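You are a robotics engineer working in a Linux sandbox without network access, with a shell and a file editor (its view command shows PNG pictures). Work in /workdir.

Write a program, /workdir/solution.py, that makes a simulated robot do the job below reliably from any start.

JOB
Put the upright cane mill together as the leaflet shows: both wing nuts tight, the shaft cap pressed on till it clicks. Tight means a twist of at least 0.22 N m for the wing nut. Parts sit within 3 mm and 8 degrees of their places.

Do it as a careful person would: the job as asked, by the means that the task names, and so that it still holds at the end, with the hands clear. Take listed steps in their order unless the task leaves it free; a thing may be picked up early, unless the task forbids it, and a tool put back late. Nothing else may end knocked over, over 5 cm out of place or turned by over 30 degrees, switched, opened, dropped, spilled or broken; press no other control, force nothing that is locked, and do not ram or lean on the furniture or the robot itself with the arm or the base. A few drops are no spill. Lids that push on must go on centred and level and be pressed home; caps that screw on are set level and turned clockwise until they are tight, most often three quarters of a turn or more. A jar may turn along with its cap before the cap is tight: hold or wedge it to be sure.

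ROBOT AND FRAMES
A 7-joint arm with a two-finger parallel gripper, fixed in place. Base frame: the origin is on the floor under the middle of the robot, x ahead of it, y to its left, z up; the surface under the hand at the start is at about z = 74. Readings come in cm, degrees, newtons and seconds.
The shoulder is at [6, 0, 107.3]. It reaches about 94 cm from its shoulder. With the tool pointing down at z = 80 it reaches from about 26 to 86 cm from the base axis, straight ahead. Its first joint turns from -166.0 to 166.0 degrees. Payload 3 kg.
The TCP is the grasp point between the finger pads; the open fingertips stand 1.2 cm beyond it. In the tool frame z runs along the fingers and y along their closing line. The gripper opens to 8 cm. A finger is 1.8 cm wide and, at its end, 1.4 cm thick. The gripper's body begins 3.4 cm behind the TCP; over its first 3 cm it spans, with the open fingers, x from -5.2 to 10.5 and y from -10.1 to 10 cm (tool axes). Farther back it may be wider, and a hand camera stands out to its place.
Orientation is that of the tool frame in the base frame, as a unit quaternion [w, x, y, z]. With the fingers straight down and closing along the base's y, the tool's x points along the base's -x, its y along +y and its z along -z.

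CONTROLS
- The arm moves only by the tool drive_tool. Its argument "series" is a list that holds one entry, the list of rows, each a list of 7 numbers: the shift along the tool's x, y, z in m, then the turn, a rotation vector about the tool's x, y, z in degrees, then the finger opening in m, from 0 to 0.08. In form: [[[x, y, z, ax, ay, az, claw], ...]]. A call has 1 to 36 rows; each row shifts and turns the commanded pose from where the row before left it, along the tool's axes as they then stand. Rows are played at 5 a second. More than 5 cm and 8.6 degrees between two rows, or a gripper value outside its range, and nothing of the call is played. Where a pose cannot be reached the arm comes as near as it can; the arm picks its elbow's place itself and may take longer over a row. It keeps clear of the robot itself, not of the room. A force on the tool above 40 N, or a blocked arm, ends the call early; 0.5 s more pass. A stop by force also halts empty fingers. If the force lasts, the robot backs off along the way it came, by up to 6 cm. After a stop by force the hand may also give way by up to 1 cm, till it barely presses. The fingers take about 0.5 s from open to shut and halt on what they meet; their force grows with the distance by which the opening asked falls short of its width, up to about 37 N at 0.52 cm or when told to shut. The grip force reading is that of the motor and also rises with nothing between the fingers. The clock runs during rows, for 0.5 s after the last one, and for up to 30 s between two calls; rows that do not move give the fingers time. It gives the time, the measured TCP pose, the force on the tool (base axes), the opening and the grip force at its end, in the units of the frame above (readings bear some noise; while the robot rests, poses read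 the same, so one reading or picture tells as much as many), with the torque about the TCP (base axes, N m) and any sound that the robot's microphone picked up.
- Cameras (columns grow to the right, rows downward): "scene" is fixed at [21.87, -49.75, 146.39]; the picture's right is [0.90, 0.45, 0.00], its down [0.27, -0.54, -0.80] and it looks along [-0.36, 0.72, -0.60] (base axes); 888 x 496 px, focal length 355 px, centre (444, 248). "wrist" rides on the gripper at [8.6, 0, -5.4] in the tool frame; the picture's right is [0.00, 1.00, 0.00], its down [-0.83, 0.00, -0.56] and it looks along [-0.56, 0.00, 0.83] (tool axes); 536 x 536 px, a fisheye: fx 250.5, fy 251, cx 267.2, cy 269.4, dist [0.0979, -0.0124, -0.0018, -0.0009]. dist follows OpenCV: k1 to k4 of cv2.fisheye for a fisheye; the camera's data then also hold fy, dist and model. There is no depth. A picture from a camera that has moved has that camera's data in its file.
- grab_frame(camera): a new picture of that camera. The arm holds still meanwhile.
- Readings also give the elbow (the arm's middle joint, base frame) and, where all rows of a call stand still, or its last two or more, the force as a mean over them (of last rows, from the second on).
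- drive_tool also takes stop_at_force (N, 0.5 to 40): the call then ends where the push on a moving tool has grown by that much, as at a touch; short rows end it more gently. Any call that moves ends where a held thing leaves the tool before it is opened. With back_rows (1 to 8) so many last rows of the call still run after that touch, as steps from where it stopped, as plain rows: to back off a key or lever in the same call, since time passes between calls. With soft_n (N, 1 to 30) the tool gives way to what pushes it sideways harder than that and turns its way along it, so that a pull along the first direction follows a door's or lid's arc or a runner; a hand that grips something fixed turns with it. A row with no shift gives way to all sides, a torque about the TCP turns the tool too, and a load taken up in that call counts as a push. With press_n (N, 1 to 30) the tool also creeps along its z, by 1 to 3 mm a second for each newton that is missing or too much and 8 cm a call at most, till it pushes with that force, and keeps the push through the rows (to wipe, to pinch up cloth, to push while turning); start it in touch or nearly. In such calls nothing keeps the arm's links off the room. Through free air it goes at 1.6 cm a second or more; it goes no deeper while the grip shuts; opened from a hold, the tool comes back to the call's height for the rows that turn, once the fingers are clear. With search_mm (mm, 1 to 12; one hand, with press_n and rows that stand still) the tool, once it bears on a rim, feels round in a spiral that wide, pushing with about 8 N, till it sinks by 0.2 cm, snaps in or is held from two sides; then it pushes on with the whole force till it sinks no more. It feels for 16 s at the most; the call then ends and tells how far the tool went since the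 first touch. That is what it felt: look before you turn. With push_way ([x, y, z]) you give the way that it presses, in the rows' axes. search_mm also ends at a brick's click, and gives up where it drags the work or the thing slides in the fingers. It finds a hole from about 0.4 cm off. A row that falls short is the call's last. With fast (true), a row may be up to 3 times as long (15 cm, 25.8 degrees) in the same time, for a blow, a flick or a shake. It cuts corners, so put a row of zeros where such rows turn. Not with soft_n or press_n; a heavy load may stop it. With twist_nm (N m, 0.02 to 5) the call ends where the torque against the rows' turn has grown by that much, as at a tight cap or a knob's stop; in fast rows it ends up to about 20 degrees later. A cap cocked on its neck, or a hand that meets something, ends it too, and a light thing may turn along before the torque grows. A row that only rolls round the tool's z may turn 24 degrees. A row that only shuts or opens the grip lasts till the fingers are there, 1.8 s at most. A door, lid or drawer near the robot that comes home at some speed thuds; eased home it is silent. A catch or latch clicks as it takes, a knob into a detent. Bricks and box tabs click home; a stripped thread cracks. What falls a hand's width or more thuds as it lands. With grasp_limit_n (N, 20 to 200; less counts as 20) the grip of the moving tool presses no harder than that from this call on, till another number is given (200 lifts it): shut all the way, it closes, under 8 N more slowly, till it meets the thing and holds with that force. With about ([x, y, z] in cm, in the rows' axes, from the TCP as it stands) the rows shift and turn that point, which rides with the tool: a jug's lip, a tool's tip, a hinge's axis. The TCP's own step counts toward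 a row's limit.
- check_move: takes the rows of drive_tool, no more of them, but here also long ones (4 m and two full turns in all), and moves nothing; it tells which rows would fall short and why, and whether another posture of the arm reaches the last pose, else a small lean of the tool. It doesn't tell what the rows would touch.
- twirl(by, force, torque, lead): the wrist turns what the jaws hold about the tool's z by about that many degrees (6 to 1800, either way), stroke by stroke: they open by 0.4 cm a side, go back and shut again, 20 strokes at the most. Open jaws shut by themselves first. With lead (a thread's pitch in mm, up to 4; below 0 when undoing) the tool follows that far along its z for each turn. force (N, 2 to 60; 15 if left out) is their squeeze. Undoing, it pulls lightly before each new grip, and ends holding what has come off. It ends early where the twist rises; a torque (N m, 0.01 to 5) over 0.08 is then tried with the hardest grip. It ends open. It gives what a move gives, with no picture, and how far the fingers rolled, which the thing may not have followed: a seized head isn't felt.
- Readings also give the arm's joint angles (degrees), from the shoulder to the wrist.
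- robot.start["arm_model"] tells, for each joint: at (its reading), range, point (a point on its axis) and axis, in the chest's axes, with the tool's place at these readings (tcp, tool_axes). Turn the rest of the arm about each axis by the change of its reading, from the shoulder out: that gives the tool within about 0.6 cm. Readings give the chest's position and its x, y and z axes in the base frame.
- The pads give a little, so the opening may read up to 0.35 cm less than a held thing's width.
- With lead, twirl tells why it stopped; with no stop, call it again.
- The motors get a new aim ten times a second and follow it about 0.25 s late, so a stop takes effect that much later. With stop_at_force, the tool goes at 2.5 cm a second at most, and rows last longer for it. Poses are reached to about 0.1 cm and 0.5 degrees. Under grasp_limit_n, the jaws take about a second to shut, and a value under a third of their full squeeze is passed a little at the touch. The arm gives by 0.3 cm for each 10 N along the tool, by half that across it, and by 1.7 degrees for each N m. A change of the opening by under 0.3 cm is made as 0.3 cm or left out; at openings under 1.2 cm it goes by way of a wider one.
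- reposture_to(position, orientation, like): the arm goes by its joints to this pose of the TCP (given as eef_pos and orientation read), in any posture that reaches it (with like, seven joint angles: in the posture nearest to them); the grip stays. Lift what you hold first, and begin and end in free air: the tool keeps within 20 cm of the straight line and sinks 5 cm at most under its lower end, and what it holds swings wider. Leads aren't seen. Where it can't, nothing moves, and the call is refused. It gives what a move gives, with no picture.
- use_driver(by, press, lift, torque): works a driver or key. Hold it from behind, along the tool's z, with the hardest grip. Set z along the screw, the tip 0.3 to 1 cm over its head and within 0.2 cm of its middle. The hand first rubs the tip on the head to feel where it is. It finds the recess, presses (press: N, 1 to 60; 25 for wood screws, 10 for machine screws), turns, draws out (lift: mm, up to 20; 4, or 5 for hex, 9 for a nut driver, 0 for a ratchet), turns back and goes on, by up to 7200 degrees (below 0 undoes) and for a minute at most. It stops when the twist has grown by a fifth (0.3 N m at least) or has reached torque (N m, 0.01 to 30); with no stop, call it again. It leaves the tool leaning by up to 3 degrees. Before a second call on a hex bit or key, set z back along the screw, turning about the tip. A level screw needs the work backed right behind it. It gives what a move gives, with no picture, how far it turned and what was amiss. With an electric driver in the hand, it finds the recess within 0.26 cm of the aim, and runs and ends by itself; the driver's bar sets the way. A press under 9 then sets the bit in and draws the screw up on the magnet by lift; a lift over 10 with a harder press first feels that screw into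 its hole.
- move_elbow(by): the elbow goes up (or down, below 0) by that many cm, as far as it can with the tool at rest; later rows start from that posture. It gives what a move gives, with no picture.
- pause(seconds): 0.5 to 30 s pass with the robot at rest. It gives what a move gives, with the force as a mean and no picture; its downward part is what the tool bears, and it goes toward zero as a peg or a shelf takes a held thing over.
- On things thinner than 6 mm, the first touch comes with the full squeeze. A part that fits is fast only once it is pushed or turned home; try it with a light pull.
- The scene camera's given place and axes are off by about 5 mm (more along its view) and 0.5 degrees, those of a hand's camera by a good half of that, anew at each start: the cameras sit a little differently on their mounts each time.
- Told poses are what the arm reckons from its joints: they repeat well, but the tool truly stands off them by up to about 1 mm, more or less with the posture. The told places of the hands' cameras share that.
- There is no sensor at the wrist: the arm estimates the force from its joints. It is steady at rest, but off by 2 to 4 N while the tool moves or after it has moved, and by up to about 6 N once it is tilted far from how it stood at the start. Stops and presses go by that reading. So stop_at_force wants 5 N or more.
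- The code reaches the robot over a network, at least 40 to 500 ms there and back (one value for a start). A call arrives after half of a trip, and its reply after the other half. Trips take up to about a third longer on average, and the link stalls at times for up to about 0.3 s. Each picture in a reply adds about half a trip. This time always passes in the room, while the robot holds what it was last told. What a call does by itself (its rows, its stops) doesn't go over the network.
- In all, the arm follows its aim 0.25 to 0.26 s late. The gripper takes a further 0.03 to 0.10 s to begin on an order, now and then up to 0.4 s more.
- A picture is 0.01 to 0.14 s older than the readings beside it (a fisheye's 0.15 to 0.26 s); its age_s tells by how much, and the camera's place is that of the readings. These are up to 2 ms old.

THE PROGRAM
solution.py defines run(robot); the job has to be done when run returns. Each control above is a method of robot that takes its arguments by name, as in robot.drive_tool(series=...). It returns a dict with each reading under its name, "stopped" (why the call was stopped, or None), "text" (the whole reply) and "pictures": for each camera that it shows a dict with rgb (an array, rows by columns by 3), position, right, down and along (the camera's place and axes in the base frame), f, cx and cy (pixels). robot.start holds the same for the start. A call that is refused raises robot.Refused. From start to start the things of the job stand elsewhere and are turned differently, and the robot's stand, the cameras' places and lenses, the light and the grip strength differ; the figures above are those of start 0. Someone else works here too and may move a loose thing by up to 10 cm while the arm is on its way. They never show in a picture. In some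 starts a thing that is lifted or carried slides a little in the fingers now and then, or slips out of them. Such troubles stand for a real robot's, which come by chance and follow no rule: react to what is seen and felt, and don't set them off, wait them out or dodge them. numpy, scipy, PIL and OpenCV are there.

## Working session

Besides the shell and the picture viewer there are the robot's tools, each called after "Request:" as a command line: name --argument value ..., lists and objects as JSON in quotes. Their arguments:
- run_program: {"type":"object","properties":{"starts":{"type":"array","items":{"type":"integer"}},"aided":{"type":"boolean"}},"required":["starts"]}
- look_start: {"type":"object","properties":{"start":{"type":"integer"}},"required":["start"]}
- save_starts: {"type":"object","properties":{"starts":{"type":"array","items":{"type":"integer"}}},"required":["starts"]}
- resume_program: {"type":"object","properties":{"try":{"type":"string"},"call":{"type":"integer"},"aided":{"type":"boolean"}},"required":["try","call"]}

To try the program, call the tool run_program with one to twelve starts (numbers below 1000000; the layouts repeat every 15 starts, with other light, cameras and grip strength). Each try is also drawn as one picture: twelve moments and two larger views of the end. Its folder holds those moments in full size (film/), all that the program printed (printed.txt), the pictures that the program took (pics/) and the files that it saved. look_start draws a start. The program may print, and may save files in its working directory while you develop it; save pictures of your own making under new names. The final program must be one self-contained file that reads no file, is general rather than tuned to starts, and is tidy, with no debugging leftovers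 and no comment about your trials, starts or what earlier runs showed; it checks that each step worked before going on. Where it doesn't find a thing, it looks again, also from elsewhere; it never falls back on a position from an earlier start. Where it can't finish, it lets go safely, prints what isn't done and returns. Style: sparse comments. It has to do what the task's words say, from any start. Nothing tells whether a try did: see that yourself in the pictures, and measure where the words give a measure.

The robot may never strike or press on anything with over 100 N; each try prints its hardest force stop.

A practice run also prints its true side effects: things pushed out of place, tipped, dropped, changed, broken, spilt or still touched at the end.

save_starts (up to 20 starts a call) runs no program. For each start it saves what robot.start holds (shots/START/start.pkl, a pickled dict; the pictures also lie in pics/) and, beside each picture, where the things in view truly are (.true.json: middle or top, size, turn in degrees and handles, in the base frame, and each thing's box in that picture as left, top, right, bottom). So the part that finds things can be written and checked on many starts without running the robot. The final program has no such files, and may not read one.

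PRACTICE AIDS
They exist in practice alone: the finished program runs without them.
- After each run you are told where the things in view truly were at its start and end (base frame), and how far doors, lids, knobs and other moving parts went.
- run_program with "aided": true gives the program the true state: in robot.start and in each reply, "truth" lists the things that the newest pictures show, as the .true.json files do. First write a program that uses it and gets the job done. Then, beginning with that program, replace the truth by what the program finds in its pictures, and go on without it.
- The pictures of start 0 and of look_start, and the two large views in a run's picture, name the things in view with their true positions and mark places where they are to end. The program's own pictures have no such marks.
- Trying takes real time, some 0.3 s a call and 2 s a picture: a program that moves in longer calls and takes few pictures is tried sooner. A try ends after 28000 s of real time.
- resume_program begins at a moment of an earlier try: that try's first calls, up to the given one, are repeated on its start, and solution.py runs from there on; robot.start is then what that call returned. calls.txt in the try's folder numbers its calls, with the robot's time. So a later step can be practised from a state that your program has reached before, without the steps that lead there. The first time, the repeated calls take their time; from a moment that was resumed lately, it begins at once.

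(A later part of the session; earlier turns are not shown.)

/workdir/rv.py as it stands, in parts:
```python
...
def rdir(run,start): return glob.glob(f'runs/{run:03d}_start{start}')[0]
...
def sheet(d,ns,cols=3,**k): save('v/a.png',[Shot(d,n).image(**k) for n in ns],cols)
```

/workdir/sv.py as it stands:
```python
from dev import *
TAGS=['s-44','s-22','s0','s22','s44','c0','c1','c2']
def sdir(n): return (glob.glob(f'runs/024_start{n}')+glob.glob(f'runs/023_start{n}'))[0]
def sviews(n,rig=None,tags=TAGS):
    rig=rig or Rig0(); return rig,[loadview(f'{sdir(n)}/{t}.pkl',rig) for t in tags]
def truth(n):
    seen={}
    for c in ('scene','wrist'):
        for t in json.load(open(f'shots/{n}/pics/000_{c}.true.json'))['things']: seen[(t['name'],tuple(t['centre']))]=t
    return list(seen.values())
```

```bash
cd /workdir && cat lg.sh && grep -n "TROUBLE\|GAVE\|anew" runs/037_start119/log.txt | cut -c1-200; echo; awk '/mount bush/{c++} c>=6' runs/037_start119/log.txt | cut -c1-220 | head -90
```

```text
#!/bin/bash
# short log from the first trouble on
awk '/DROP|TROUBLE/{f=1} f' runs/$(printf %03d $1)_start$2/log.txt | grep -v 'travel\|elbow\|stroke\|  close \[\|  aim \|in hand\|plan cost\|  seen \|lowered\|  grip \|confirm \[\|lost view\|slipped out | None\|    \[\|^  \|Traceback\|looking for' | sed 's/array(//g; s/stopped in row.*//' | cut -c1-${3:-110}
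196: 644 TROUBLE stopped on the way: stopped in row 5: the held thing left the tool; the commanded pose is now the measured one | stopped in row 5: the held thing left the tool; the commanded pose is 
212: 684 TROUBLE stopped on the way: stopped in row 20: the held thing left the tool; the commanded pose is now the measured one | stopped in row 20: the held thing left the tool; the commanded pose i
262: 828 GAVE UP: no bush can be reached
263: 828 TROUBLE starting over
281: 934 anew frame [41.01 46.63 76.99] -45 0 1.05
282: 934 anew rack [14.86 62.98 76.6 ] -45 0 1.56
283: 934 anew leaflet [62.26 63.51 79.  ] -41 0 1.35
284: 934 anew crank [ 9.59 59.77 79.5 ] -45 0 1.58
285: 934 anew cap [65.65 39.38 74.97] -71 0 1.53
286: 934 anew bush [48.32 47.03 75.34] -159 0 0.91
287: 934 anew nut [71.79  2.49 74.78] 103 97 1.46
288: 934 anew nut [70.28 19.92 74.7 ] 67 117 1.39
289: 934 GAVE UP: no bush can be reached
290: 934 TROUBLE starting over
310:1043 anew frame [41.01 46.63 76.99] -45 0 1.05
311:1043 anew rack [14.85 62.98 76.6 ] -45 0 1.56
312:1043 anew leaflet [62.26 63.49 79.  ] -41 0 1.36
313:1043 anew crank [ 9.58 59.76 79.5 ] -45 0 1.57
314:1043 anew cap [65.63 39.36 74.97] -98 0 1.49
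315:1043 anew bush [48.34 47.03 75.34] -156 0 0.91
316:1043 anew nut [71.77  2.5  74.78] 102 97 1.48
317:1043 anew nut [70.28 19.92 74.7 ] 67 117 1.38
318:1043 GAVE UP: no bush can be reached

 661 mount bush from [76.7 25.3 75.3]
 672     travel [   2.   61.   27.   70.  -29.   56. -102.] for [  20.   57.    0.   71.    0.   52. -115.] off 0.09 0.2 
 672   seen bush moved [0.   0.05 0.  ] turn [0. 0. 0.] share 0.60 colour 0.73
 672   plan cost 0.9 tilt 0>0 [  20.   61.    0.   69.    0.   50. -115.]
 676   close [-0.    0.01  0.  ] [0. 0. 0.] 0.60 view 79
 678   grip 2.91 for 2.96 off [-0.05 -0.04  0.03]
 684    ! stopped in row 20: the held thing left the tool; the commanded pose is now the measured one ['heard: thud'] [ 45.29  48.87 102.6 ] [-0.2 -0.2  0.2] 0.0
 684 TROUBLE stopped on the way: stopped in row 20: the held thing left the tool; the commanded pose is now the measured one | stopped in row 20: the held thing left the tool; the commanded pose is now the measured one
 684   lost view 80
 684 looking for the bush near [ 45.3  48.9 102.6]
 688     travel [   8.   25.   49.  105.  -22.   60. -114.] for [  51.   17.   -0.  106.    0.   57. -129.] off 0.05 0.2 
 689     elbow [  15.   22.   40.  106.  -17.   58. -118.] off 0.03 0.2 
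 693     travel [  17.   38.   46.   86.  -29.   68. -172.] for [  52.   30.    0.   87.    0.   63. -188.] off 0.07 0.4 
 694     elbow [  32.   32.   25.   87.  -14.   64. -180.] off 0.09 0.3 
 694   16.0 (array([48.3, 46.9, 75.3]), 0, '0.81 0.40')
 700     travel [  31.   40.   18.   90.  -14.   52. -156.] for [  46.   38.   -0.   91.    0.   51. -164.] off 0.10 0.4 
 703     travel [  24.   37.   12.   92.    7.   58. -120.] for [  34.   37.    0.   92.   16.   59. -125.] off 0.11 0.2 
 703     [(array([48.4, 47. , 75.3]), 0, '0.92 0.34'), (array([48.4, 47.1, 75.4]), 4, '0.89 0.39'), (array([48.4, 47. , 75.4]), 5, '0.86 0.38')]
 703   close (array([48.4, 47. , 75.3]), 0, '0.92 0.34') view 84
 703   16.0 None
 703   32.0 None
 723     travel [ 12.  -8.  -4. 127.  -1.  62.   0.] for [  8.  -8.   0. 127.  -0.  61.   0.] off 0.06 0.2 
 726     travel [23. 23. -0. 85. -0. 71.  0.] for [23. 23.  0. 85.  0. 72.  0.] off 0.11 0.3 
 729     travel [ 30.  -9.   8. 127.   1.  62.  -1.] for [ 38.  -8.   0. 127.  -0.  61.   0.] off 0.15 0.2 
 732     travel [41. 24. 15. 84. -7. 72.  4.] for [53. 23.  0. 85.  0. 72.  0.] off 0.10 0.3 
 735     travel [ 45.  -9.  22. 128.   4.  61.  -3.] for [ 68.  -8.   0. 127.  -0.  61.   0.] off 0.16 0.5 
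 738     travel [ 62.  26.  26.  84. -12.  73.   7.] for [83. 23.  0. 85.  0. 72.  0.] off 0.12 0.4 
 740     travel [ 64. -10.  33. 127.   6.  61.  -5.] for [ 98.  -8.   0. 127.  -0.  61.   0.] off 0.06 0.4 
 740   200.0 None
 740 fetch bush from [62.6 14.  75.4]
 755     travel [  14.   46.    0.   90.   -4.   74. -184.] for [  15.   47.   -0.   89.   -4.   74. -185.] off 0.37 0.4 
 755   seen bush moved [-0.15 -0.12  0.02] turn [-1.   -0.43  0.83] share 0.68 colour 0.80
 755   plan cost 0.9 tilt 30>41 [  15.   50.   -0.   88.   -4.   72. -186.]
 759   close [ 0.01 -0.    0.  ] [-0.05  0.09 -0.  ] 0.64 view 93
 762   grip 2.86 for 2.96 off [-0.   -0.02  0.02]
 770     travel [ 41.  54. -33.  90.  17.  85. -22.] for [14. 47. -0. 91. -6. 82. -6.] off 0.16 0.6 
 772   lowered [ 0.   -0.01  0.07] F [-1.7 -0.6  5.3] 
 774 looking for the bush near [58.1 10.8 75.3]
 778     travel [ 61.   4. -49. 127.   3.  51.  10.] for [ 12.   2.   0. 127.   0.  51.  12.] off 0.11 0.6 
 780     elbow [ 61.   4. -49. 127.   4.  51.  10.] off 0.13 0.5 
 785     travel [  23.   28.  -26.   90.   20.   78. -159.] for [   2.   26.    0.   90.    8.   76. -151.] off 0.10 0.3 
 785   16.0 (array([58. , 10.7, 75.3]), 0, '1.68 0.75')
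 789     travel [  34.   14.  -22.  131.   10.   36. -175.] for [  12.   13.   -0.  131.    0.   35. -168.] off 0.05 0.3 
 794     travel [ 47.  10. -41. 140.  11.  33. -62.] for [  6.   7.  -0. 140.  -0.  33. -54.] off 0.03 0.5 
 795     elbow [ 47.  10. -41. 140.  11.  33. -62.] off 0.03 0.5 
 795   close (array([58. , 10.7, 75.3]), 0, '1.67 0.71') view 97
 795 mount bush from [58.  10.7 75.3]
 805     travel [  30.   27.  -16.  130.   17.   26. -182.] for [  12.   26.   -0.  130.    0.   24. -170.] off 0.03 0.4 
 805   seen bush moved [-0.07 -0.04  0.  ] turn [0. 0. 0.] share 0.65 colour 0.86
 805   plan cost 0.9 tilt 0>0 [  12.   30.    0.  129.    0.   20. -170.]
 808   close [-0.02  0.01  0.  ] [0. 0. 0.] 0.59 view 99
 812   grip 2.93 for 2.96 off [-0.01 -0.   -0.02]
 820     travel [ 63.  15.  -6. 116.   2.  49. -48.] for [ 58.  15.  -0. 116.  -0.  49. -47.] off 0.10 0.4 
 820   in hand [0.03 0.   0.01] [ 0.02 -1.34 -0.  ] 0.53/0.53 w 2.93 view 100
 820   aim plate [0.05 0.08] dz -0.01 share 0.68
 825   lowered [ 0.01 -0.01 -0.07] F [ 0.3 -0.5  1.8] 
 828   confirm [ 0.05 -0.08 -0.  ] 0.0 0.54  view 101
 828 GAVE UP: no bush can be reached
 828 TROUBLE starting over
 860     travel [ 57. -29.  -3. 134.  -1.  75.   1.] for [ 53. -29.   0. 134.  -0.  75.   0.] off 0.03 0.3 
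 864     travel [ 76.  -9.  20. 127.   4.  62.  -3.] for [ 98.  -8.   0. 127.  -0.  61.   0.] off 0.08 0.2 
 867     travel [74. 24. 11. 84. -4. 72.  2.] for [83. 23.  0. 85.  0. 72.  0.] off 0.08 0.4 
 870     travel [ 62.  -9.   5. 127.   1.  61.  -0.] for [ 68.  -8.   0. 127.  -0.  61.   0.] off 0.11 0.2 
 873     travel [56. 24. -4. 85.  2. 72. -1.] for [53. 23.  0. 85.  0. 72.  0.] off 0.05 0.3 
 876     travel [ 47.  -9.  -9. 127.  -1.  61.   1.] for [ 38.  -8.   0. 127.  -0.  61.   0.] off 0.16 0.2 
 879     travel [ 37.  24. -18.  85.   8.  72.  -4.] for [23. 23.  0. 85.  0. 72.  0.] off 0.08 0.3 
 882     travel [ 31. -10. -22. 128.  -4.  61.   3.] for [  8.  -8.   0. 127.  -0.  61.   0.] off 0.18 0.6 
 892     travel [57. 30.  0. 94. -0. 56. 27.] for [57. 30.  0. 94.  0. 56. 27.] off 0.12 0.4 
 899     travel [  35.   45.   22.   83.  -19.   56. -118.] for [  52.   42.   -0.   83.    0.   55. -128.] off 0.07 0.3 
 904     travel [ 27.   1.  14. 149.  -1.  30. -48.] for [ 41.   1.  -0. 149.  -0.  30. -49.] off 0.07 0.2 
 908     travel [ 34.   2.  20. 148.  -1.  30.  55.] for [ 54.   1.   0. 148.  -0.  30.  54.] off 0.06 0.2 
 913     travel [ 33.  23.  16. 107.  -8.  51.  83.] for [ 48.  22.   0. 107.   0.  51.  78.] off 0.04 0.3 
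 922     travel [  10.   43.   40.   94.  -33.   55. -118.] for [  44.   35.   -0.   96.    0.   49. -136.] off 0.05 0.3 
 923     elbow [  23.   38.   25.   95.  -19.   52. -125.] off 0.04 0.3 
 928     travel [ -10.   32.   14.  102.  -10.   47. -142.] for [   2.   31.   -0.  102.    0.   47. -148.] off 0.01 0.2 
 934     travel [  5.  22.  -6. 117.   4.  40. -34.] for [ -1.  22.  -0. 117.   0.  41. -31.] off 0.07 0.3 
 934 anew frame [41.01 46.63 76.99] -45 0 1.05
 934 anew rack [14.86 62.98 76.6 ] -45 0 1.56
 934 anew leaflet [62.26 63.51 79.  ] -41 0 1.35
 934 anew crank [ 9.59 59.77 79.5 ] -45 0 1.58
 934 anew cap [65.65 39.38 74.97] -71 0 1.53
 934 anew bush [48.32 47.03 75.34] -159 0 0.91
 934 anew nut [71.79  2.49 74.78] 103 97 1.46
 934 anew nut [70.28 19.92 74.7 ] 67 117 1.39
 934 GAVE UP: no bush can be reached
 934 TROUBLE starting over
 968     travel [ 32. -30.  17. 134.   9.  76.  -8.] for [ 53. -29.   0. 134.  -0.  75.   0.] off 0.17 0.1 
 973     travel [  9.  -9.  -2. 127.   0.  61.   0.] for [  8.  -8.   0. 127.  -0.  61.   0.] off 0.15 0.3 
 976     travel [18. 24.  6. 84. -3. 72.  1.] for [23. 23.  0. 85.  0. 72.  0.] off 0.14 0.4 
 978     travel [ 24.  -9.  13. 127.   2.  61.  -1.] for [ 38.  -8.   0. 127.  -0.  61.   0.] off 0.09 0.5 
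```

```bash
cd /workdir && for s in 113 116 117; do echo == $s; grep -n "TROUBLE\|GAVE\|anew\|   ! " runs/037_start$s/log.txt | cut -c1-200; done; grep -n "   ! " runs/037_start120/log.txt | cut -c1-250
```

```text
== 113
60: 162    ! stopped in row 3: the held thing left the tool; the commanded pose is now the measured one [] [ 48.84 -19.03  78.81] [ 0.2  0.8 -0.4] 0.0
61: 162 TROUBLE the bush slipped out | stopped in row 3: the held thing left the tool; the commanded pose is now the measured one
188: 546    ! stopped in row 2: the force on the tool passed its limit at 40 N (the readings are from after the stop); the commanded pose is now the measured one [] [48.58  6.91 75.85] [0.  0.6 0. ] 5
189: 547    ! stopped in row 1: the force on the tool passed its limit at 40 N (the readings are from after the stop); the commanded pose is now the measured one [] [48.67  6.87 75.83] [-0.5  0.6 -0.5
320:1113    !  ['heard: snap'] [62.03 13.98 95.93] [-1.3  0.3 15.5] 2.27
== 116
84: 226    ! stopped in row 4: the held thing left the tool; the commanded pose is now the measured one [] [34.42 68.28 95.32] [ 0.8 -1.3 -1. ] 0.0
85: 226 TROUBLE stopped on the way: stopped in row 4: the held thing left the tool; the commanded pose is now the measured one | stopped in row 4: the held thing left the tool; the commanded pose is n
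288:1007    ! stopped in row 3: the held thing left the tool; the commanded pose is now the measured one [] [46.19 13.6  78.23] [-2.1  0.   0.9] 0.0
289:1007 TROUBLE the cap slipped out | stopped in row 3: the held thing left the tool; the commanded pose is now the measured one
308:1050    !  ['heard: snap'] [41.04 46.85 96.05] [-2.8 -2.4 16. ] 2.26
== 117
118: 345 TROUBLE the gear is no longer there | None
258: 831    ! stopped in row 3: the held thing left the tool; the commanded pose is now the measured one [] [63.07 32.73 77.61] [0.4 0.6 0.2] 0.0
259: 831 TROUBLE the nut slipped out | stopped in row 3: the held thing left the tool; the commanded pose is now the measured one
276: 873    ! stopped in row 26: the held thing left the tool; the commanded pose is now the measured one ['heard: thud'] [29.25 60.19 99.97] [-1.6 -1.4  1.1] 0.0
277: 873 TROUBLE stopped on the way: stopped in row 26: the held thing left the tool; the commanded pose is now the measured one | stopped in row 26: the held thing left the tool; the commanded pose i
299: 962 TROUBLE there is no way to get at the nut | None
311:1008 TROUBLE there is no way to get at the nut | None
323:1054 TROUBLE there is no way to get at the nut | None
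332:1074 GAVE UP: no nut can be reached
333:1074 TROUBLE starting over
344:1136 anew frame [33.87 53.68 76.99] -45 0 1.09
345:1136 anew rack [ 8.33 71.98 76.6 ] -48 0 1.53
346:1136 anew leaflet [55.67 70.18 79.  ] -44 0 1.32
347:1136 anew crank [ 2.83 69.09 79.5 ] -48 0 1.50
348:1136 anew cap [43.15 18.06 74.97] -64 0 1.36
349:1136 anew nut [51.97 65.78 74.78] -10 97 1.22
428:1460    !  ['heard: snap'] [33.97 53.79 95.99] [ 2.1 -2.5 15.2] 2.3
43: 121    ! stopped in row 2: it sank and bears again, or is held from two sides; the commanded pose is now the measured one [] [40.93 53.76 80.92] [ 0.4 -0.5 -2.2] 2.87
87: 272    ! stopped in row 2: the force on the tool passed its limit at 40 N (the readings are from after the stop); the commanded pose is now the measured one [] [47.52 65.   75.72] [0.9 2.3 0.3] 5.59
291:1108    !  ['heard: snap'] [41.06 53.85 95.98] [ 1.6  0.  15.7] 2.24
```

```bash
cd /workdir && cat src/g_grasps.py src/f_plan.py && rm -f v/a.png && python3 -c "
from rv import *
sheet(rdir(37,119),[80,81,82,83,84,101])"
```

```text
# ---------------------------------------------------------------- ways to hold the parts

Grasp = collections.namedtuple('Grasp', 'tool width opening cost rough', defaults=[False])
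PAD = 0.91
RELEASE = 0.7
HANDLE = (14.75, 0, 7.0)
PITCHES = (0, 10, 20, 30, 40, -10, -20, -30, -40)


def hold(at, pitch=0.0, turn=0.0):
    """A tool pose in a part's frame with the pads' middle at that point; a pitch over 0 lowers the camera's side."""
    return shift(at) @ rz(turn) @ ry(-pitch) @ TOOL_DOWN @ shift(0, 0, -0.3)


def pad_drop(pitch):
    return PAD * (abs(np.cos(np.radians(pitch))) + abs(np.sin(np.radians(pitch))))


def pitch_cost(pitch):
    return abs(pitch) / 25


def grasps_above(floor, width, turns, pitches=PITCHES, at=(0, 0), play=1.2, cost=0.0):
    """Grasps whose pads stay above the height floor."""
    return [Grasp(hold([*at, floor + pad_drop(pitch)], pitch, turn), width, min(8.0, width + play), cost + pitch_cost(pitch))
            for pitch in pitches for turn in turns]


ROUND, FLATS = np.arange(0, 360, 15), np.arange(30, 360, 60)


def wing_grasps(T):
    """Grasps across the wing tips of a nut that lies on them; the pads reach down to the table."""
    grasps, tip = [], apply(T, [0, 0, 1.78])
    floor = apply(T, SHAPES['nut'].points)[:, 2].min()
    for pitch, turn in ((-38, 0), (-45, 0), (-31, 0), (30, 180), (0, 0), (0, 180), (-20, 0), (20, 180), (20, 0), (-20, 180)):
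        tool = hold([0, 0, 0], pitch, heading(T[:3, 2]) + turn)
        corner = apply(tool, [0.92 * np.sign(pitch), 0, 1.22])
        tool = shift([*tip[:2], floor + 0.12] - corner) @ tool
        grasps.append(Grasp(inv(T) @ tool, 4.3, 5.6, 0.3 * (pitch != -38)))
    return grasps


def lying_grasps(thing):
    """Grasps across the drum or the shaft of a roller that does not stand."""
    turn = heading(thing.pose[2, :3]) + 180
    places = [(z, 4.86, opening, range(54, 127, 6), abs(z - 5.6) / 3 + (7.5 - opening) / 2)
              for z in (5.0, 5.8, 6.6) for opening in (7.5, 6.0)]
    if thing.kind == 'short':
        places.append((9.3, 1.67, 3.4, range(30, 61, 6), 0.3))
    places += [(9.0, 1.67, 3.4, range(84, 127, 6), 3.0), (11.0, 1.38, 3.2, range(78, 127, 6), 4.5)]
    return [Grasp(hold([0, 0, z], side * pitch, turn + 90 * (1 - side)), width, opening, cost + pitch / 100)
            for z, width, opening, pitches, cost in places for pitch in pitches for side in (1, -1)]


def pinches(nut):
    """Rough grasps along the axis of a lying nut, good enough to move it on the table."""
    points, grasps = apply(nut.pose, nut.shape.points), []
    for side, skew in itertools.product((90, 270), (0, 10, -10, 20, -20)):
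        turn = heading(nut.pose[:3, 2]) + side + skew
        along, across, _ = apply(rz(-turn), points - nut.core).T
        across = across[np.abs(along) < PAD]
        middle, width = nut.core + toward(turn + 90) * (across.max() + across.min()) / 2, np.ptp(across)
        for pitch in (0, 15, 30, -15, -30, -45):
            tool = hold([*middle[:2], points[:, 2].min() + 0.15 + pad_drop(pitch)], pitch, turn)
            grasps.append(Grasp(inv(nut.pose) @ tool, width, width + 1.0, 0.9 + pitch_cost(pitch) / 2 + (skew / 15) ** 2, True))
    return grasps


def pivots(thing, axis):
    """Rough grasps that close along a level axis, so that the thing can be turned about it."""
    grasps, centre = [], apply(thing.pose, HANDLE) if thing.kind == 'crank' else thing.core
    for turn, pitch, aside, back in itertools.product((90, 270), (-55, -45, -35, -20, 0, 20, 30), (0, 0.5, -0.5), (0, 0.55)):
        tool = inv(thing.pose) @ hold(centre, pitch, heading(axis) + turn) @ shift(aside, 0, -back)
        x, y, z = apply(inv(tool), thing.shape.points).T
        width = np.ptp(y[np.maximum(np.abs(x), np.abs(z - 0.3)) < PAD])
        grasps.append(Grasp(tool, width, width + 1.2, pitch_cost(pitch) / 3 + abs(aside) + back / 2, True))
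    return grasps


def snatches(thing):
    """Rough grasps with a level closing line, for a thing that lies anyhow; the two pads should face each other's touch."""
    points, own, grasps = apply(thing.pose, thing.shape.points), Obstacles([(thing.shape, thing.pose)], -np.inf), []
    rises = np.arange(-0.3, min(points[:, 2].max() - thing.core[2], 3) + 0.3, 0.4)
    for turn, pitch, rise, aside in itertools.product(range(0, 180, 12), (0, 25, -25, 50, -50), rises, (0, 0.6, -0.6)):
        tool = hold(thing.core + UP * rise + toward(turn) * aside, pitch, turn)
        x, y, z = apply(inv(tool), points).T
        out = np.maximum(np.abs(x), np.abs(z - 0.3)) - PAD
        if (out < -0.15).sum() > 8:
            low, high = y[out < -0.15].min(), y[out < -0.15].max()
            width, slope = high - low, np.ptp(y[out < 0.3]) - (high - low)
            left, right = (np.c_[x, z][(out < -0.15) & (np.abs(y - side) < 0.06)] for side in (low, high))
            skew, tool = cKDTree(left).query(right)[0].min() / max(width, 0.1), tool @ shift(0, (low + high) / 2, 0)
            opening = width + slope + 0.9
            if slope < 0.25 and skew < 0.4 and 0.6 < width < 6.6 and min(
                    own.room(raised(tool, height), opening)[1] for height in (0, 1, 2)) > 0.15:
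                cost = 1 + 6 * skew + 6 * slope + pitch_cost(pitch) / 3 + (abs(aside) + abs(rise)) / 2
                grasps += [Grasp(inv(thing.pose) @ tool @ rz(side), width, opening, cost, True) for side in (0, 180)]
    return grasps


def presses(thing):
    """Poses in which the shut fingertips rest on top of a thing."""
    points = apply(thing.pose, thing.shape.points)
    top = points[points[:, 2] > points[:, 2].max() - 0.15].mean(0)
    if thing.kind == 'plate':
        top += 2.55 * thing.pose[:3, 0]
    grasps, tips = [], cuboid((-0.92, 0.92), (-1.3, 1.3), (1.22,))
    for turn, pitch, roll in itertools.product(ROUND, (0, 15, -15, 30, -30, 45, -45, -60), (0, 13, -13, 26, -26)):
        tool = hold([0, 0, 0], pitch, turn) @ rx(roll)
        ends = apply(tool, tips)
        lowest = ends[ends[:, 2] < ends[:, 2].min() + 0.01].mean(0)
        for aside in (0, 0.4, -0.4) if pitch == roll == 0 else (0,):
            cost = 0.5 * abs(aside) + 2 * pitch_cost(pitch) + abs(roll) / 5
            grasps.append(Grasp(inv(thing.pose) @ shift(top - lowest + toward(turn) * aside) @ tool, 0.0, 0.0, cost))
    return grasps


def grasps_for(thing):
    kind = thing.kind
    if kind == 'bush':
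        return grasps_above(1.55, 2.96, ROUND)
    if kind == 'gear':
        return grasps_above(1.35, 2.6, FLATS, play=1.4) + grasps_above(1.35, 2.96, FLATS - 30, cost=0.3)
    if kind == 'cap':
        return grasps_above(0.35, 2.25, ROUND)
    if kind == 'plate':
        return [grasp for x in (0, 1, 2, 3.2, -1, -2, -3.2)
                for grasp in grasps_above(0.15, 4.64, (0, 180), at=(x, 0), cost=abs(x) / 2)]
    if kind == 'crank':
        return grasps_above(2.0, 1.75, (0, 180), at=(6.5, 0), play=2.0)
    if kind == 'nut':
        return wing_grasps(thing.pose) if tilt_of(thing.pose) > 45 else grasps_above(0.9, 4.3, (90, 270))
    if thing.lying:
        return lying_grasps(thing)
    return grasps_above(8.75, 1.55, FLATS, play=2.0) if kind == 'short' else grasps_above(12.85, 1.1, FLATS, play=2.4)


def rough_grasps(thing):
    return grasps_for(thing) + (pinches(thing) if thing.kind == 'nut' and tilt_of(thing.pose) > 45 else [])

# ---------------------------------------------------------------- planning

LINK_RADIUS = 6.3  # with about 1.5 to spare


class Solids:
    """Distances from many points to several convex bodies at once."""

    def __init__(self, shape):
        self.planes = np.vstack([np.c_[s.normals, s.offsets] for s in shape.solids]).astype(np.float32)
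        self.ends = np.cumsum([0] + [len(s.offsets) for s in shape.solids])
        self.corners = np.vstack([s.corners for s in shape.solids])

    def distance(self, points):
        if not len(points):
            return np.inf
        d = self.planes[:, :3] @ points.T.astype(np.float32) + self.planes[:, 3:]
        return float(min(d[a:b].max(0).min() for a, b in zip(self.ends, self.ends[1:])))


HAND_SOLIDS, FINGER_SOLIDS = Solids(HAND), Solids(FINGER)


class Obstacles:
    def __init__(self, things, table):
        self.table = table
        self.points = np.vstack([np.zeros((0, 3))] + [apply(T, shape.points) for shape, T in things])

    def near(self, T, radius=38.0):
        out = Obstacles([], self.table)
        out.points = self.points[np.linalg.norm(self.points[:, :2] - T[:2, 3], axis=1) < radius]
        return out

    def room(self, tool, opening, solid=False):
        """Clearances of the hand's body and of the fingers; solid counts the gap between the fingers as filled."""
        local = apply(inv(tool), self.points)
        local = local[(np.abs(local - [2.5, 0, -12]) < [12, 15, 18]).all(1)]
        body = min(HAND_SOLIDS.distance(local), apply(tool, HAND_SOLIDS.corners)[:, 2].min() - self.table)
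        local[:, 1] = np.maximum(np.abs(local[:, 1]) - opening / 2, 1.2 if solid else -9)
        fingers = FINGER_SOLIDS.distance(local[(np.abs(local - [0, 1, -1]) < [4, 5, 6]).all(1)])
        tips = min(apply(T, FINGER_SOLIDS.corners)[:, 2].min() for T in finger_poses(tool, opening)) - self.table
        return body, fingers if tips > 0.25 else min(fingers, 3 * tips - 0.1)

    def room_for_links(self, centres):
        room = centres[:, 2].min() - self.table
        if len(self.points):
            room = min(room, np.linalg.norm(self.points[::3, None] - centres, axis=2).min())
        return room - LINK_RADIUS

    def gap_to(self, shape, T):
        local = apply(inv(T), self.points)
        local = local[((local > shape.points.min(0) - 3) & (local < shape.points.max(0) + 3)).all(1)]
        return shape.distance(local).min() if len(local) else 3.0

    def room_for_part(self, shape, T):
        return min(self.gap_to(shape, T), apply(T, shape.points)[:, 2].min() - self.table)


def tightness(body, fingers):
    if body < 0.25 or fingers < 0.08:
        return np.inf
    return 3 * max(0.0, 1 - body / 1.5) ** 2 + 1.5 * max(0.0, 1 - fingers / 0.6) ** 2


class Stances:
    """Rates tool poses that are come at from straight above; equal poses are rated once."""

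    def __init__(self, kin, obstacles, poses, openings, spare=0.0):
        self.kin, self.obstacles, self.spare = kin, obstacles, spare
        keys = np.c_[np.round(np.reshape(poses, (len(poses), -1)), 2) + 0.0, openings]
        _, first, self.index = np.unique(keys, axis=0, return_index=True, return_inverse=True)
        self.poses, self.openings = np.array(poses)[first], np.array(openings)[first]
        self.angles, self.bounds = kin.solve(self.poses)
        self.rated = np.zeros(len(first), bool)

    @property
    def costs(self):
        """Exact for the rated poses, at most that for the others."""
        return self.bounds[self.index]

    def joints(self, i):
        return self.angles[self.index[i]]

    def rate(self, i):
        """Tells whether there was anything new to work out."""
        k = self.index[i]
        if self.rated[k]:
            return False
        self.rated[k] = True
        near = self.obstacles.near(self.poses[k])
        links = near.room_for_links(self.kin.links(self.angles[k]))
        if -1.2 < links < 0.3:
            self.bounds[k], links = self.bounds[k] + 18 - 8 * links, 0.3
        room, height = np.array([links, np.inf]), 0.0
        while height < 20 and np.isfinite(tightness(*room)):
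            here = np.subtract(near.room(raised(self.poses[k], height), self.openings[k]), self.spare)
            room, height = np.minimum(room, here), height + np.clip(here.min() - 0.3, 1.1, 4)
        self.bounds[k] += tightness(*room)
        return True


def cheapest(costs, *legs):
    """The index of the cheapest choice and its cost; a leg is (stances, the stance of each choice)."""
    while True:
        total = costs + sum(stances.costs[which] for stances, which in legs)
        i = int(np.argmin(total))
        if not np.isfinite(total[i]) or not any(stances.rate(which[i]) for stances, which in legs):
            return i, total[i]


def handiest(costs, stances, count):
    """The indices of the few cheapest stances."""
    costs, found = costs.astype(float), []
    while len(found) < count and np.isfinite((choice := cheapest(costs, (stances, np.arange(len(costs)))))[1]):
        found.append(choice[0])
        costs[choice[0]] = np.inf
    return found


def ladder(kin, T, joints, top):
    """Poses and joints straight up from T, drawn in toward the shoulder where the reach runs out."""
    inward = unit((kin.shoulder - T[:3, 3]) * [1, 1, 0])
    rises, pulls = np.arange(3.0, max(top - T[2, 3], 4), 3.0), (0, 0.7, 1.5, 3, 5, 8, 12)
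    poses = [shift(UP * rise + inward * pull) @ T for rise in rises for pull in pulls]
    angles, strain = kin.inverse(poses, joints)
    if np.isinf(strain[:len(pulls)]).all():
        angles, strain = kin.solve(np.array(poses))
    rungs, least = [(T, joints)], 0
    for k in range(len(rises)):
        fine = [i for i in range(least, len(pulls)) if np.isfinite(strain[k * len(pulls) + i])]
        if not fine:
            break
        least = fine[0]
        rungs.append((poses[k * len(pulls) + least], angles[k * len(pulls) + least]))
    return rungs


def route(kin, obstacles, start, goal, opening, load=None, margin=2.5):
    """Tool poses that lead up, across and down again; start and goal are (pose, joints)."""
    up, down = (ladder(kin, *end, obstacles.table + 56) for end in (start, goal))
    best = (-np.inf, None)
    for height in np.arange(max(start[0][2, 3], goal[0][2, 3]), obstacles.table + 58, 3.0):
        a, b = ([rung for rung in rungs if rung[0][2, 3] < height + 1.5] for rungs in (up, down))
        count = int(max(gap(a[-1][0], b[-1][0]) / 2.5, np.abs(a[-1][1] - b[-1][1]).max() / 6)) + 2
        joints = np.linspace(a[-1][1], b[-1][1], count)
        across = kin.forward(joints)[0]
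        room = np.inf
        for T, q in zip(across, joints):
            near = obstacles.near(T)
            room = min(room, *near.room(T, opening, True), near.room_for_links(kin.links(q)) + 1.5)
            if load:
                room = min(room, near.room_for_part(load[0], T @ load[1]))
            if room <= best[0]:
                break
        if room > best[0]:
            best = (room, [rung[0] for rung in a] + list(across[1:-1]) + [rung[0] for rung in b[::-1]])
        if room >= margin:
            break
    if best[0] < 0.5:
        raise Trouble('no free way for the hand')
    return best[1]
```

View /workdir/v/a.png

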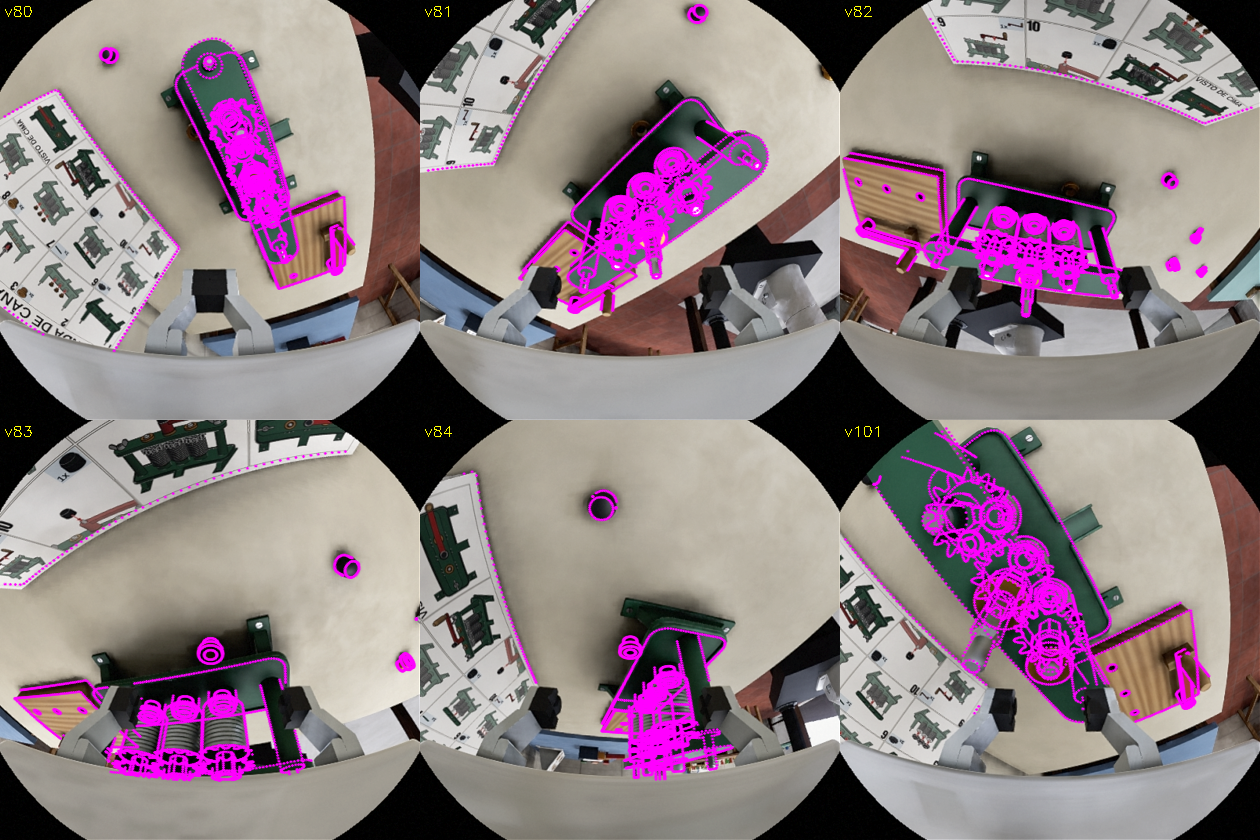

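```bash
cd /workdir && cat src/b_shapes.py src/e_arm.py
```

```text
# ---------------------------------------------------------------- the parts and the hand

TABLE = 74.0
PITCH = 5.1
POST_X = 11.5
TRAY_Z = 3.6
BOSS_Z = 5.6
POST_Z = 14.8
STUD_Z = 17.8
RACK_Z = 2.6
TEETH = 14


def rounded_box(x, y, radius, steps=5):
    return np.vstack([ring(radius, 4 * steps, phase=90 * k)[:steps + 1, :2] + [sx * (x - radius), sy * (y - radius)]
                      for k, (sx, sy) in enumerate([(1, 1), (-1, 1), (-1, -1), (1, -1)])])


def hexagon(flats):
    return ring(flats / np.sqrt(3), 6, phase=30)


def make_frame():
    """x runs to the right as seen from the spout, which lies on the -y side."""
    s = Shape(0.3, 0.6)
    tray = rounded_box(13.4, 5.0, 2.0)
    for sign in (-1, 1):
        s.body(cuboid((-12, 12), (4.7 * sign, 4.95 * sign), (2, TRAY_Z + 0.75)))
        s.body(cuboid((13.05 * sign, 13.35 * sign), (-3.5, 3.5), (2, TRAY_Z + 0.75)))
        s.body(np.vstack([cuboid((9.8 * sign, 12.6 * sign), (-8.8, 8.8), (0, 0.4)),
                          cuboid((10.2 * sign, 12.2 * sign), (-4.5, 4.5), (2.6,))]))
    s.body(cuboid((-1.4, 1.4), (-9.0, -4.5), (2.2, 4.0)))
    s.body(np.vstack([np.c_[tray, np.full(len(tray), z)] for z in (2.0, TRAY_Z)]))
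    s.outline(tray, TRAY_Z + 0.8, tag='tray')
    for x in (-PITCH, 0, PITCH):
        s.round(1.79, TRAY_Z, BOSS_Z, at=(x, 0), rims=(False, True), tag=f'boss{x}')
        s.circle(1.075, BOSS_Z - 0.03, at=(x, 0), tag=f'bore{x}')
    for x in (-POST_X, POST_X):
        s.round(1.3, TRAY_Z, POST_Z, 1.1, at=(x, 0), rims=(False, True), tag=f'post{x}')
        s.round(0.39, POST_Z, STUD_Z - 0.15, at=(x, 0), rims=(False, False), tag=f'stud{x}')
        s.round(0.39, STUD_Z - 0.15, STUD_Z, 0.3, at=(x, 0), rims=(False, True), tag=f'studtip{x}')
    return s


def make_bush():
    s = Shape()
    s.round(1.0, 0.06, 1.4, rims=(True, False), tag='barrel')
    s.round(1.48, 1.4, 2.18, tag='flange')
    s.circle(0.78, 2.2, tag='bore')
    return s


def make_gear():
    s = Shape()
    tooth = np.array([[2.1, -0.27], [2.5, -0.23], [2.85, -0.07], [2.85, 0.07], [2.5, 0.23], [2.1, 0.27]])
    teeth = [apply(rz(k * 360 / TEETH), np.c_[tooth, np.zeros(6)]) for k in range(TEETH)]
    s.prism(np.vstack(teeth), 0, 1.2, solid=False, uprights=False, tag='teeth')
    s.body(np.vstack([ring(2.12, 20), ring(2.12, 20, 1.2)]))
    for t in teeth:
        s.body(np.vstack([t, t + UP * 1.2]))
    s.round(1.35, 1.2, 2.2, rims=(False, True), tag='hub')
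    s.outline(hexagon(1.7), 2.2, walls=False, tag='hex')
    return s


def make_roller(long):
    s = Shape(0.2)
    s.round(0.69, 0.1, 2.0, rims=(False, False), tag='stub')
    s.round(2.43, 2.05, 7.83, tag='drum')
    s.prism(hexagon(1.55), 7.85, 9.8, tag='hex')
    if long:
        s.round(0.69, 9.8, 12.4, rims=(False, True), tag='journal')
        s.prism(hexagon(1.1), 12.5, 15.5, tag='drive')
        s.round(0.4, 15.5, 17.05, rims=(False, False), tag='tip')
        s.round(0.4, 17.05, 17.2, 0.27, rims=(False, True), tag='tipend')
    else:
        s.round(0.69, 9.8, 12.9, rims=(False, False), tag='journal')
        s.round(0.69, 12.9, 13.1, 0.53, rims=(False, True), tag='tipend')
    return s


def make_plate():
    s = Shape(0.3)
    s.prism(rounded_box(13.5, 2.32, 2.1), 0, 1.4, uprights=False, tag='plate')
    for z, up in ((0, -1), (1.4, 1)):
        for x, radius in ((-POST_X, 0.47), (-PITCH, 1.09), (0, 1.09), (PITCH, 1.09), (POST_X, 0.47)):
            s.circle(radius, z, (0, up), (0, up), (x, 0), f'hole{x}')
    return s


def make_nut():
    s = Shape(0.12)
    s.round(0.95, 0, 1.3, 0.73, tag='body')
    s.circle(0.48, 0, (0, -1), (0, -1), tag='bore')
    wing = np.array([[0.85, 0.3], [1.33, 0.38], [2.18, 1.5], [2.15, 2.05], [1.85, 2.38], [1.3, 2.3], [0.68, 1.25]])
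    for turn in (0, 180):
        s.prism(wing, -0.17, 0.17, rz(turn) @ rx(90), uprights=False, tag='wing')
    return s


def make_cap():
    s = Shape()
    s.round(1.1, 0.03, 1.2, rims=(True, False), tag='side')
    s.round(1.1, 1.2, 1.45, 1.16, rims=(False, False), tag='bead')
    s.round(1.16, 1.45, 1.92, 0.92, rims=(False, True), tag='crown')
    return s


def make_crank():
    """The hub's foot is the origin; the arm runs along x."""
    s = Shape(0.25)
    s.round(1.28, 0, 3.35, tag='hub')
    s.outline(hexagon(1.12), 3.38, walls=False, tag='hex')
    s.prism([(0.5, -0.87), (15.4, -0.87), (15.4, 0.87), (0.5, 0.87)], 2.45, 3.35, uprights=False, tag='arm')
    s.round(1.2, 4.6, 8.6, at=(14.75, 0), rims=(False, False), tag='handle')
    s.body(np.vstack([ring(0.8, 12, 3.35), ring(1.15, 12, 4.6), ring(1.15, 12, 8.6), ring(0.9, 12, 9.6)]) + [14.75, 0, 0])
    return s


def make_rack():
    s = Shape(0.5, 0.8)
    s.prism([(-12, -10), (12, -10), (12, 10), (-12, 10)], 0, RACK_Z, uprights=False, tag='board')
    s.body(cuboid((3.2, 5.4), (-8.4, -3.0), (RACK_Z, 5.0)))
    for x in (-8, 0, 8):
        s.circle(0.8, RACK_Z, at=(x, 5), tag='hole')
    return s


def make_leaflet():
    s = Shape(0.8, 1.0)
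    card = [(-21, 0), (21, 0), (21, 30), (-21, 30)]
    s.outline(card, 0, walls=False, T=rx(62), tag='card')
    s.body(np.vstack([apply(rx(62), np.c_[card, np.zeros(4)]), cuboid((-21, 21), (15,), (0,))]))
    return s


def make_finger():
    """The finger on the +y side, its pad's face at y = 0."""
    s = Shape()
    s.body(cuboid((-0.92, 0.92), (0, 1.5), (-0.62, 1.22)))
    s.body(np.vstack([cuboid((-0.92, 0.92), (0.75, 1.6), (-0.55,)), cuboid((-1.08, 1.08), (1.6, 2.7), (-2.5,))]))
    s.body(cuboid((-1.08, 1.08), (0.9, 2.7), (-4.0, -2.5)))
    return s


def make_pad_marks():
    """The edges of the two pads with the fingers wide open."""
    s = Shape(0.06)
    for flip in (1, -1):
        for a, b, face in (((0.87, 0.15, 0.9), (0.87, 0.75, 0.9), EX), ((0.87, 0.93, -0.4), (0.87, 0.93, 0.75), EX),
                           ((0.87, 1.45, -0.4), (0.87, 1.45, 0.75), EX), ((-0.83, 0.15, -0.58), (-0.83, 0.65, -0.58), EX),
                           ((-0.65, 0.8, -0.58), (0.65, 0.8, -0.58), -UP)):
            s.line(*(np.array([a, b]) + 4 * EY) * [1, flip, 1], face)
    return s


def make_palm():
    s = Shape()
    s.body(np.vstack([cuboid((-1.6, 1.6), (-9.6, 9.6), (-3.6,)), cuboid((-2.2, 2.2), (-10.3, 10.3), (-4.8,)),
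                      cuboid((-2.7, 2.7), (-10.3, 10.3), (-11.0,))]))
    return s


def make_hand():
    """All that is fixed to the tool, apart from the fingers."""
    s = make_palm()
    s.body(cuboid((-5.25, -2.5), (-1.7, 1.7), (-8.6, -4.7)))
    s.body(apply(shift(9.2, 0, -6.9) @ ry(-34), cuboid((-1.35, 1.35), (-1.35, 1.35), (-1.3, 1.3))))
    s.body(np.vstack([cuboid((2.5,), (-0.6, 0.6), (-10.5, -9.0)), cuboid((8.5,), (-0.6, 0.6), (-8.2, -6.6))]))
    s.body(cuboid((-4.2, 4.2), (-10.3, 10.8), (-16.5, -11.5)))
    s.body(np.vstack([ring(5.0, 8, -11.0), ring(5.5, 8, -27.0)]))
    return s


HAND = make_hand()
FRAME, FINGER, PAD_MARKS, PALM = make_frame(), make_finger(), make_pad_marks(), make_palm()
SHAPES = {'bush': make_bush(), 'gear': make_gear(), 'short': make_roller(False), 'long': make_roller(True),
          'plate': make_plate(), 'nut': make_nut(), 'cap': make_cap(), 'crank': make_crank(),
          'frame': FRAME, 'rack': make_rack(), 'leaflet': make_leaflet()}


def finger_poses(tool, opening):
    return [tool @ rz(turn) @ shift(0, opening / 2, 0) for turn in (0, 180)]


# ---------------------------------------------------------------- the arm

class Trouble(Exception):
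    """A step did not go as planned."""


class Kinematics:
    """Works on whole batches of joint angles or poses."""

    def __init__(self, start):
        model, chest = start['arm_model'], np.array(start['chest position'])
        self.home, self.limits = np.array(model['at']), np.array(model['range'])
        self.points, self.axes = np.array(model['point']) + chest, unit(model['axis'])
        self.tool = shift(model['tcp'] + chest)
        self.tool[:3, :3] = Rotation.from_matrix(np.transpose(model['tool_axes'])).as_matrix()
        self.shoulder = self.points[0]

    def forward(self, joints):
        """Tool poses, and the points and axes of the joints."""
        T = np.tile(np.eye(4), (len(joints), 1, 1))
        points, axes = [], []
        for point, axis, angles in zip(self.points, self.axes, (joints - self.home).T):
            points.append(T[:, :3, :3] @ point + T[:, :3, 3])
            axes.append(T[:, :3, :3] @ axis)
            step = np.tile(np.eye(4), (len(joints), 1, 1))
            step[:, :3, :3] = Rotation.from_rotvec(angles[:, None] * axis, degrees=True).as_matrix()
            step[:, :3, 3] = point - step[:, :3, :3] @ point
            T = T @ step
        return T @ self.tool, np.stack(points, 1), np.stack(axes, 1)

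    def inverse(self, poses, seed=None):
        """Joint angles for the poses, and how awkward each is (inf: out of reach)."""
        poses = np.asarray(poses)
        if seed is None:
            away = poses[:, :2, 3] - self.shoulder[:2]
            azimuth = np.degrees(np.arctan2(away[:, 1], away[:, 0]))
            upright = poses[:, :3, 1] - poses[:, 2:3, 1] * (poses[:, :3, 2] - UP) / (poses[:, 2:3, 2] - 1.0001)
            yaw = np.degrees(np.arctan2(-upright[:, 0], upright[:, 1]))
            joints = np.tile([0.0, 30, 0, 95, 0, 55, 0], (len(poses), 1))
            joints[:, 0], joints[:, 6] = azimuth, wrap(azimuth - yaw + 45) - 45
        else:
            joints = np.array(np.broadcast_to(seed, (len(poses), 7)), float)
        low, high = self.limits.T + [[4], [-4]]
        low[3] = 30
        for k in range(45):
            T, points, axes = self.forward(joints)
            turn = Rotation.from_matrix(poses[:, :3, :3] @ T[:, :3, :3].transpose(0, 2, 1)).as_rotvec()
            error = np.hstack([poses[:, :3, 3] - T[:, :3, 3], 25 * turn])
            J = np.concatenate([np.cross(axes, T[:, None, :3, 3] - points), 25 * axes], 2).transpose(0, 2, 1)
            ease = np.zeros_like(joints)
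            if k < 35:
                ease[:, 2] = -0.1 * joints[:, 2]
                ease += 0.3 * (np.clip(joints, low + 15, high - 15) - joints)
            ease = np.radians(ease)
            rest = error - (J @ ease[..., None])[..., 0]
            gram = J @ J.transpose(0, 2, 1) + 4 * np.eye(6)
            step = np.degrees(ease + (J.transpose(0, 2, 1) @ np.linalg.solve(gram, rest[..., None]))[..., 0])
            step /= np.maximum(1, np.abs(step).max(1, keepdims=True) / 12)
            joints = np.clip(joints + step, low, high)
        room = np.minimum(joints - low, high - joints)
        strain = (np.clip(1 - room / 20, 0, 1) ** 2).sum(1) * 2 + np.clip(1 - joints[:, 5] / 20, 0, 2)
        strain += (np.maximum(np.abs(joints[:, 2]) - 35, 0) / 12) ** 2
        strain += 0.3 * (joints[:, 2] / 45) ** 2 + np.clip(np.abs(joints[:, 4]) / 25 - 3.2, 0, 2)
        return joints, np.where(np.linalg.norm(error, axis=1) < 0.15, strain, np.inf)

    def solve(self, poses):
        """Like inverse, but tries other wrist postures where the first one is awkward."""
        joints, strain = self.inverse(poses)
        for twist in (-80, 80, -145, 145):
            again = np.flatnonzero((strain > 1) & (poses[:, 2, 2] > -0.8))
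            if len(again):
                seed = np.tile([0.0, 30, 0, 110, twist, 65, 0], (len(again), 1))
                wrist = poses[again, :2, 3] - 20 * poses[again, :2, 2] - self.shoulder[:2]
                seed[:, 0] = np.degrees(np.arctan2(wrist[:, 1], wrist[:, 0]))
                roll = (np.linalg.inv(self.forward(seed)[0]) @ poses[again])
                seed[:, 6] = wrap(np.degrees(np.arctan2(roll[:, 1, 0] - roll[:, 0, 1], roll[:, 0, 0] + roll[:, 1, 1])) + 45) - 45
                other, cost = self.inverse(poses[again], seed)
                better = cost < strain[again]
                joints[again[better]], strain[again[better]] = other[better], cost[better]
        return joints, strain

    def links(self, joints):
        """Centres of balls that hold the wrist and the forearm."""
        _, (points,), (axes,) = self.forward(joints[None])
        places = [(0, -2.5), (0, 2.5), (0, 7.5), (0.15, 0), (0.15, 7), (0.3, 5.5), (0.45, 2), (0.6, 0)]
        return points[4] + np.array(places) @ [points[3] - points[4], axes[5]]


def eased(count):
    t = np.arange(1, count + 1) / count
    return t if count < 3 else 0.5 * t + 0.25 * (1 - np.cos(np.pi * t))


class Arm:
    def __init__(self, robot, start):
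        self.robot, self.kin, self.heard = robot, Kinematics(start), ''
        self.read(start)
        self.claw = self.opening
        self.mounts = [inv(self.tool) @ camera_pose(start['pictures']['wrist'])]
        self.told_mount = self.mount = self.mounts[0]
        self.tone = None

    def read(self, reply):
        w, x, y, z = reply['orientation']
        self.tool = shift(reply['eef_pos'])
        self.tool[:3, :3] = Rotation.from_quat([x, y, z, w]).as_matrix()
        self.joints, self.opening = np.array(reply['joint angles']), reply['grip_width']
        self.force, self.torque = np.array(reply['contact_force']), np.array(reply['torque'])
        self.stopped, self.text = reply['stopped'], reply['text']
        self.heard += ''.join(line for line in self.text.split('\n') if line.startswith('heard'))

    def look(self):
        picture = self.robot.grab_frame(camera='wrist')['pictures']['wrist']
        self.mounts.append(inv(self.tool) @ camera_pose(picture))
        return View(picture, self, self.opening)

    def average_mount(self):
        """Takes the noise of the pose readings out of the camera's told place on the tool."""
        mean = shift(np.mean([T[:3, 3] for T in self.mounts], 0))
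        mean[:3, :3] = Rotation.from_matrix([T[:3, :3] for T in self.mounts]).mean().as_matrix()
        self.told_mount = self.mount = mean

    def play(self, poses, claw=None, **options):
        """Drives through the poses and tells whether it got to the end."""
        self.claw = float(np.clip(self.claw if claw is None else claw, 0, 8))
        rows = []
        for A, B in zip([self.tool, *poses], poses):
            step = inv(A) @ B
            rows.append([*map(float, np.round([*step[:3, 3] / 100, *rotvec(step)], 7)), self.claw / 100])
        for i in range(0, len(rows), 36):
            try:
                self.read(self.robot.drive_tool(series=[rows[i:i + 36]], **options))
            except self.robot.Refused as refusal:
                raise Trouble(f'a move was refused: {refusal}')
            if self.stopped:
                return False
        return True

    @staticmethod
    def segment(A, B, stride=4.0, swing=8.0):
        rows = max(gap(A, B) / stride, angle_between(A, B) / swing)
        return [between(A, B, t) for t in eased(int(rows * 1.35) + 1)]

    def line(self, T, stride=4.0, swing=8.0, rest=0, **options):
        return self.play(self.segment(self.tool, T, stride, swing) + [T] * rest, **options)

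    def follow(self, path, stride=3.6, swing=7.0, rest=1, **options):
        """Drives along the poses at an even pace, gently at both ends."""
        path = [*path, path[-1]]
        steps = [max(gap(A, B) / stride, angle_between(A, B) / swing, 1e-3)
                 for A, B in zip(path, path[1:])]
        marks = np.concatenate([[0], np.cumsum(steps)])
        count = int(marks[-1]) + 3
        pace = np.minimum(1, (np.minimum(np.arange(count), np.arange(count)[::-1]) + 1) / 3)
        poses = []
        for at in np.cumsum(pace) / pace.sum() * marks[-1]:
            k = min(np.searchsorted(marks, at, 'right') - 1, len(steps) - 1)
            poses.append(between(path[k], path[k + 1], (at - marks[k]) / steps[k]))
        return self.play(poses + [path[-1]] * rest, **options)

    def settle(self, T, within=0.035, tries=4):
        """Small corrections against the friction of the joints."""
        for k in range(tries):
            turn = angle_between(self.tool, T)
            if flat_gap(self.tool, T) < within and gap(self.tool, T) < 3 * within and turn < 0.8:
                break
            goal = between(self.tool, T, 1.0 if k == 0 or gap(self.tool, T) > 0.3 else 0.7)
            if turn < 0.5:
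                goal[:3, :3] = self.tool[:3, :3]
            if not self.line(goal, 1.5):
                return False
        return gap(self.tool, T) < 0.3

    def raise_elbow(self):
        try:
            self.read(self.robot.move_elbow(by=30))
        except self.robot.Refused as refusal:
            raise Trouble(f'a move was refused: {refusal}')

    def grip(self, opening, **options):
        self.play([self.tool], opening, **options)

    def roll(self, angle, **options):
        count = int(abs(angle) / 20) + 1
        return self.play([self.tool @ rz(angle * (k + 1) / count) for k in range(count)], **options)
```

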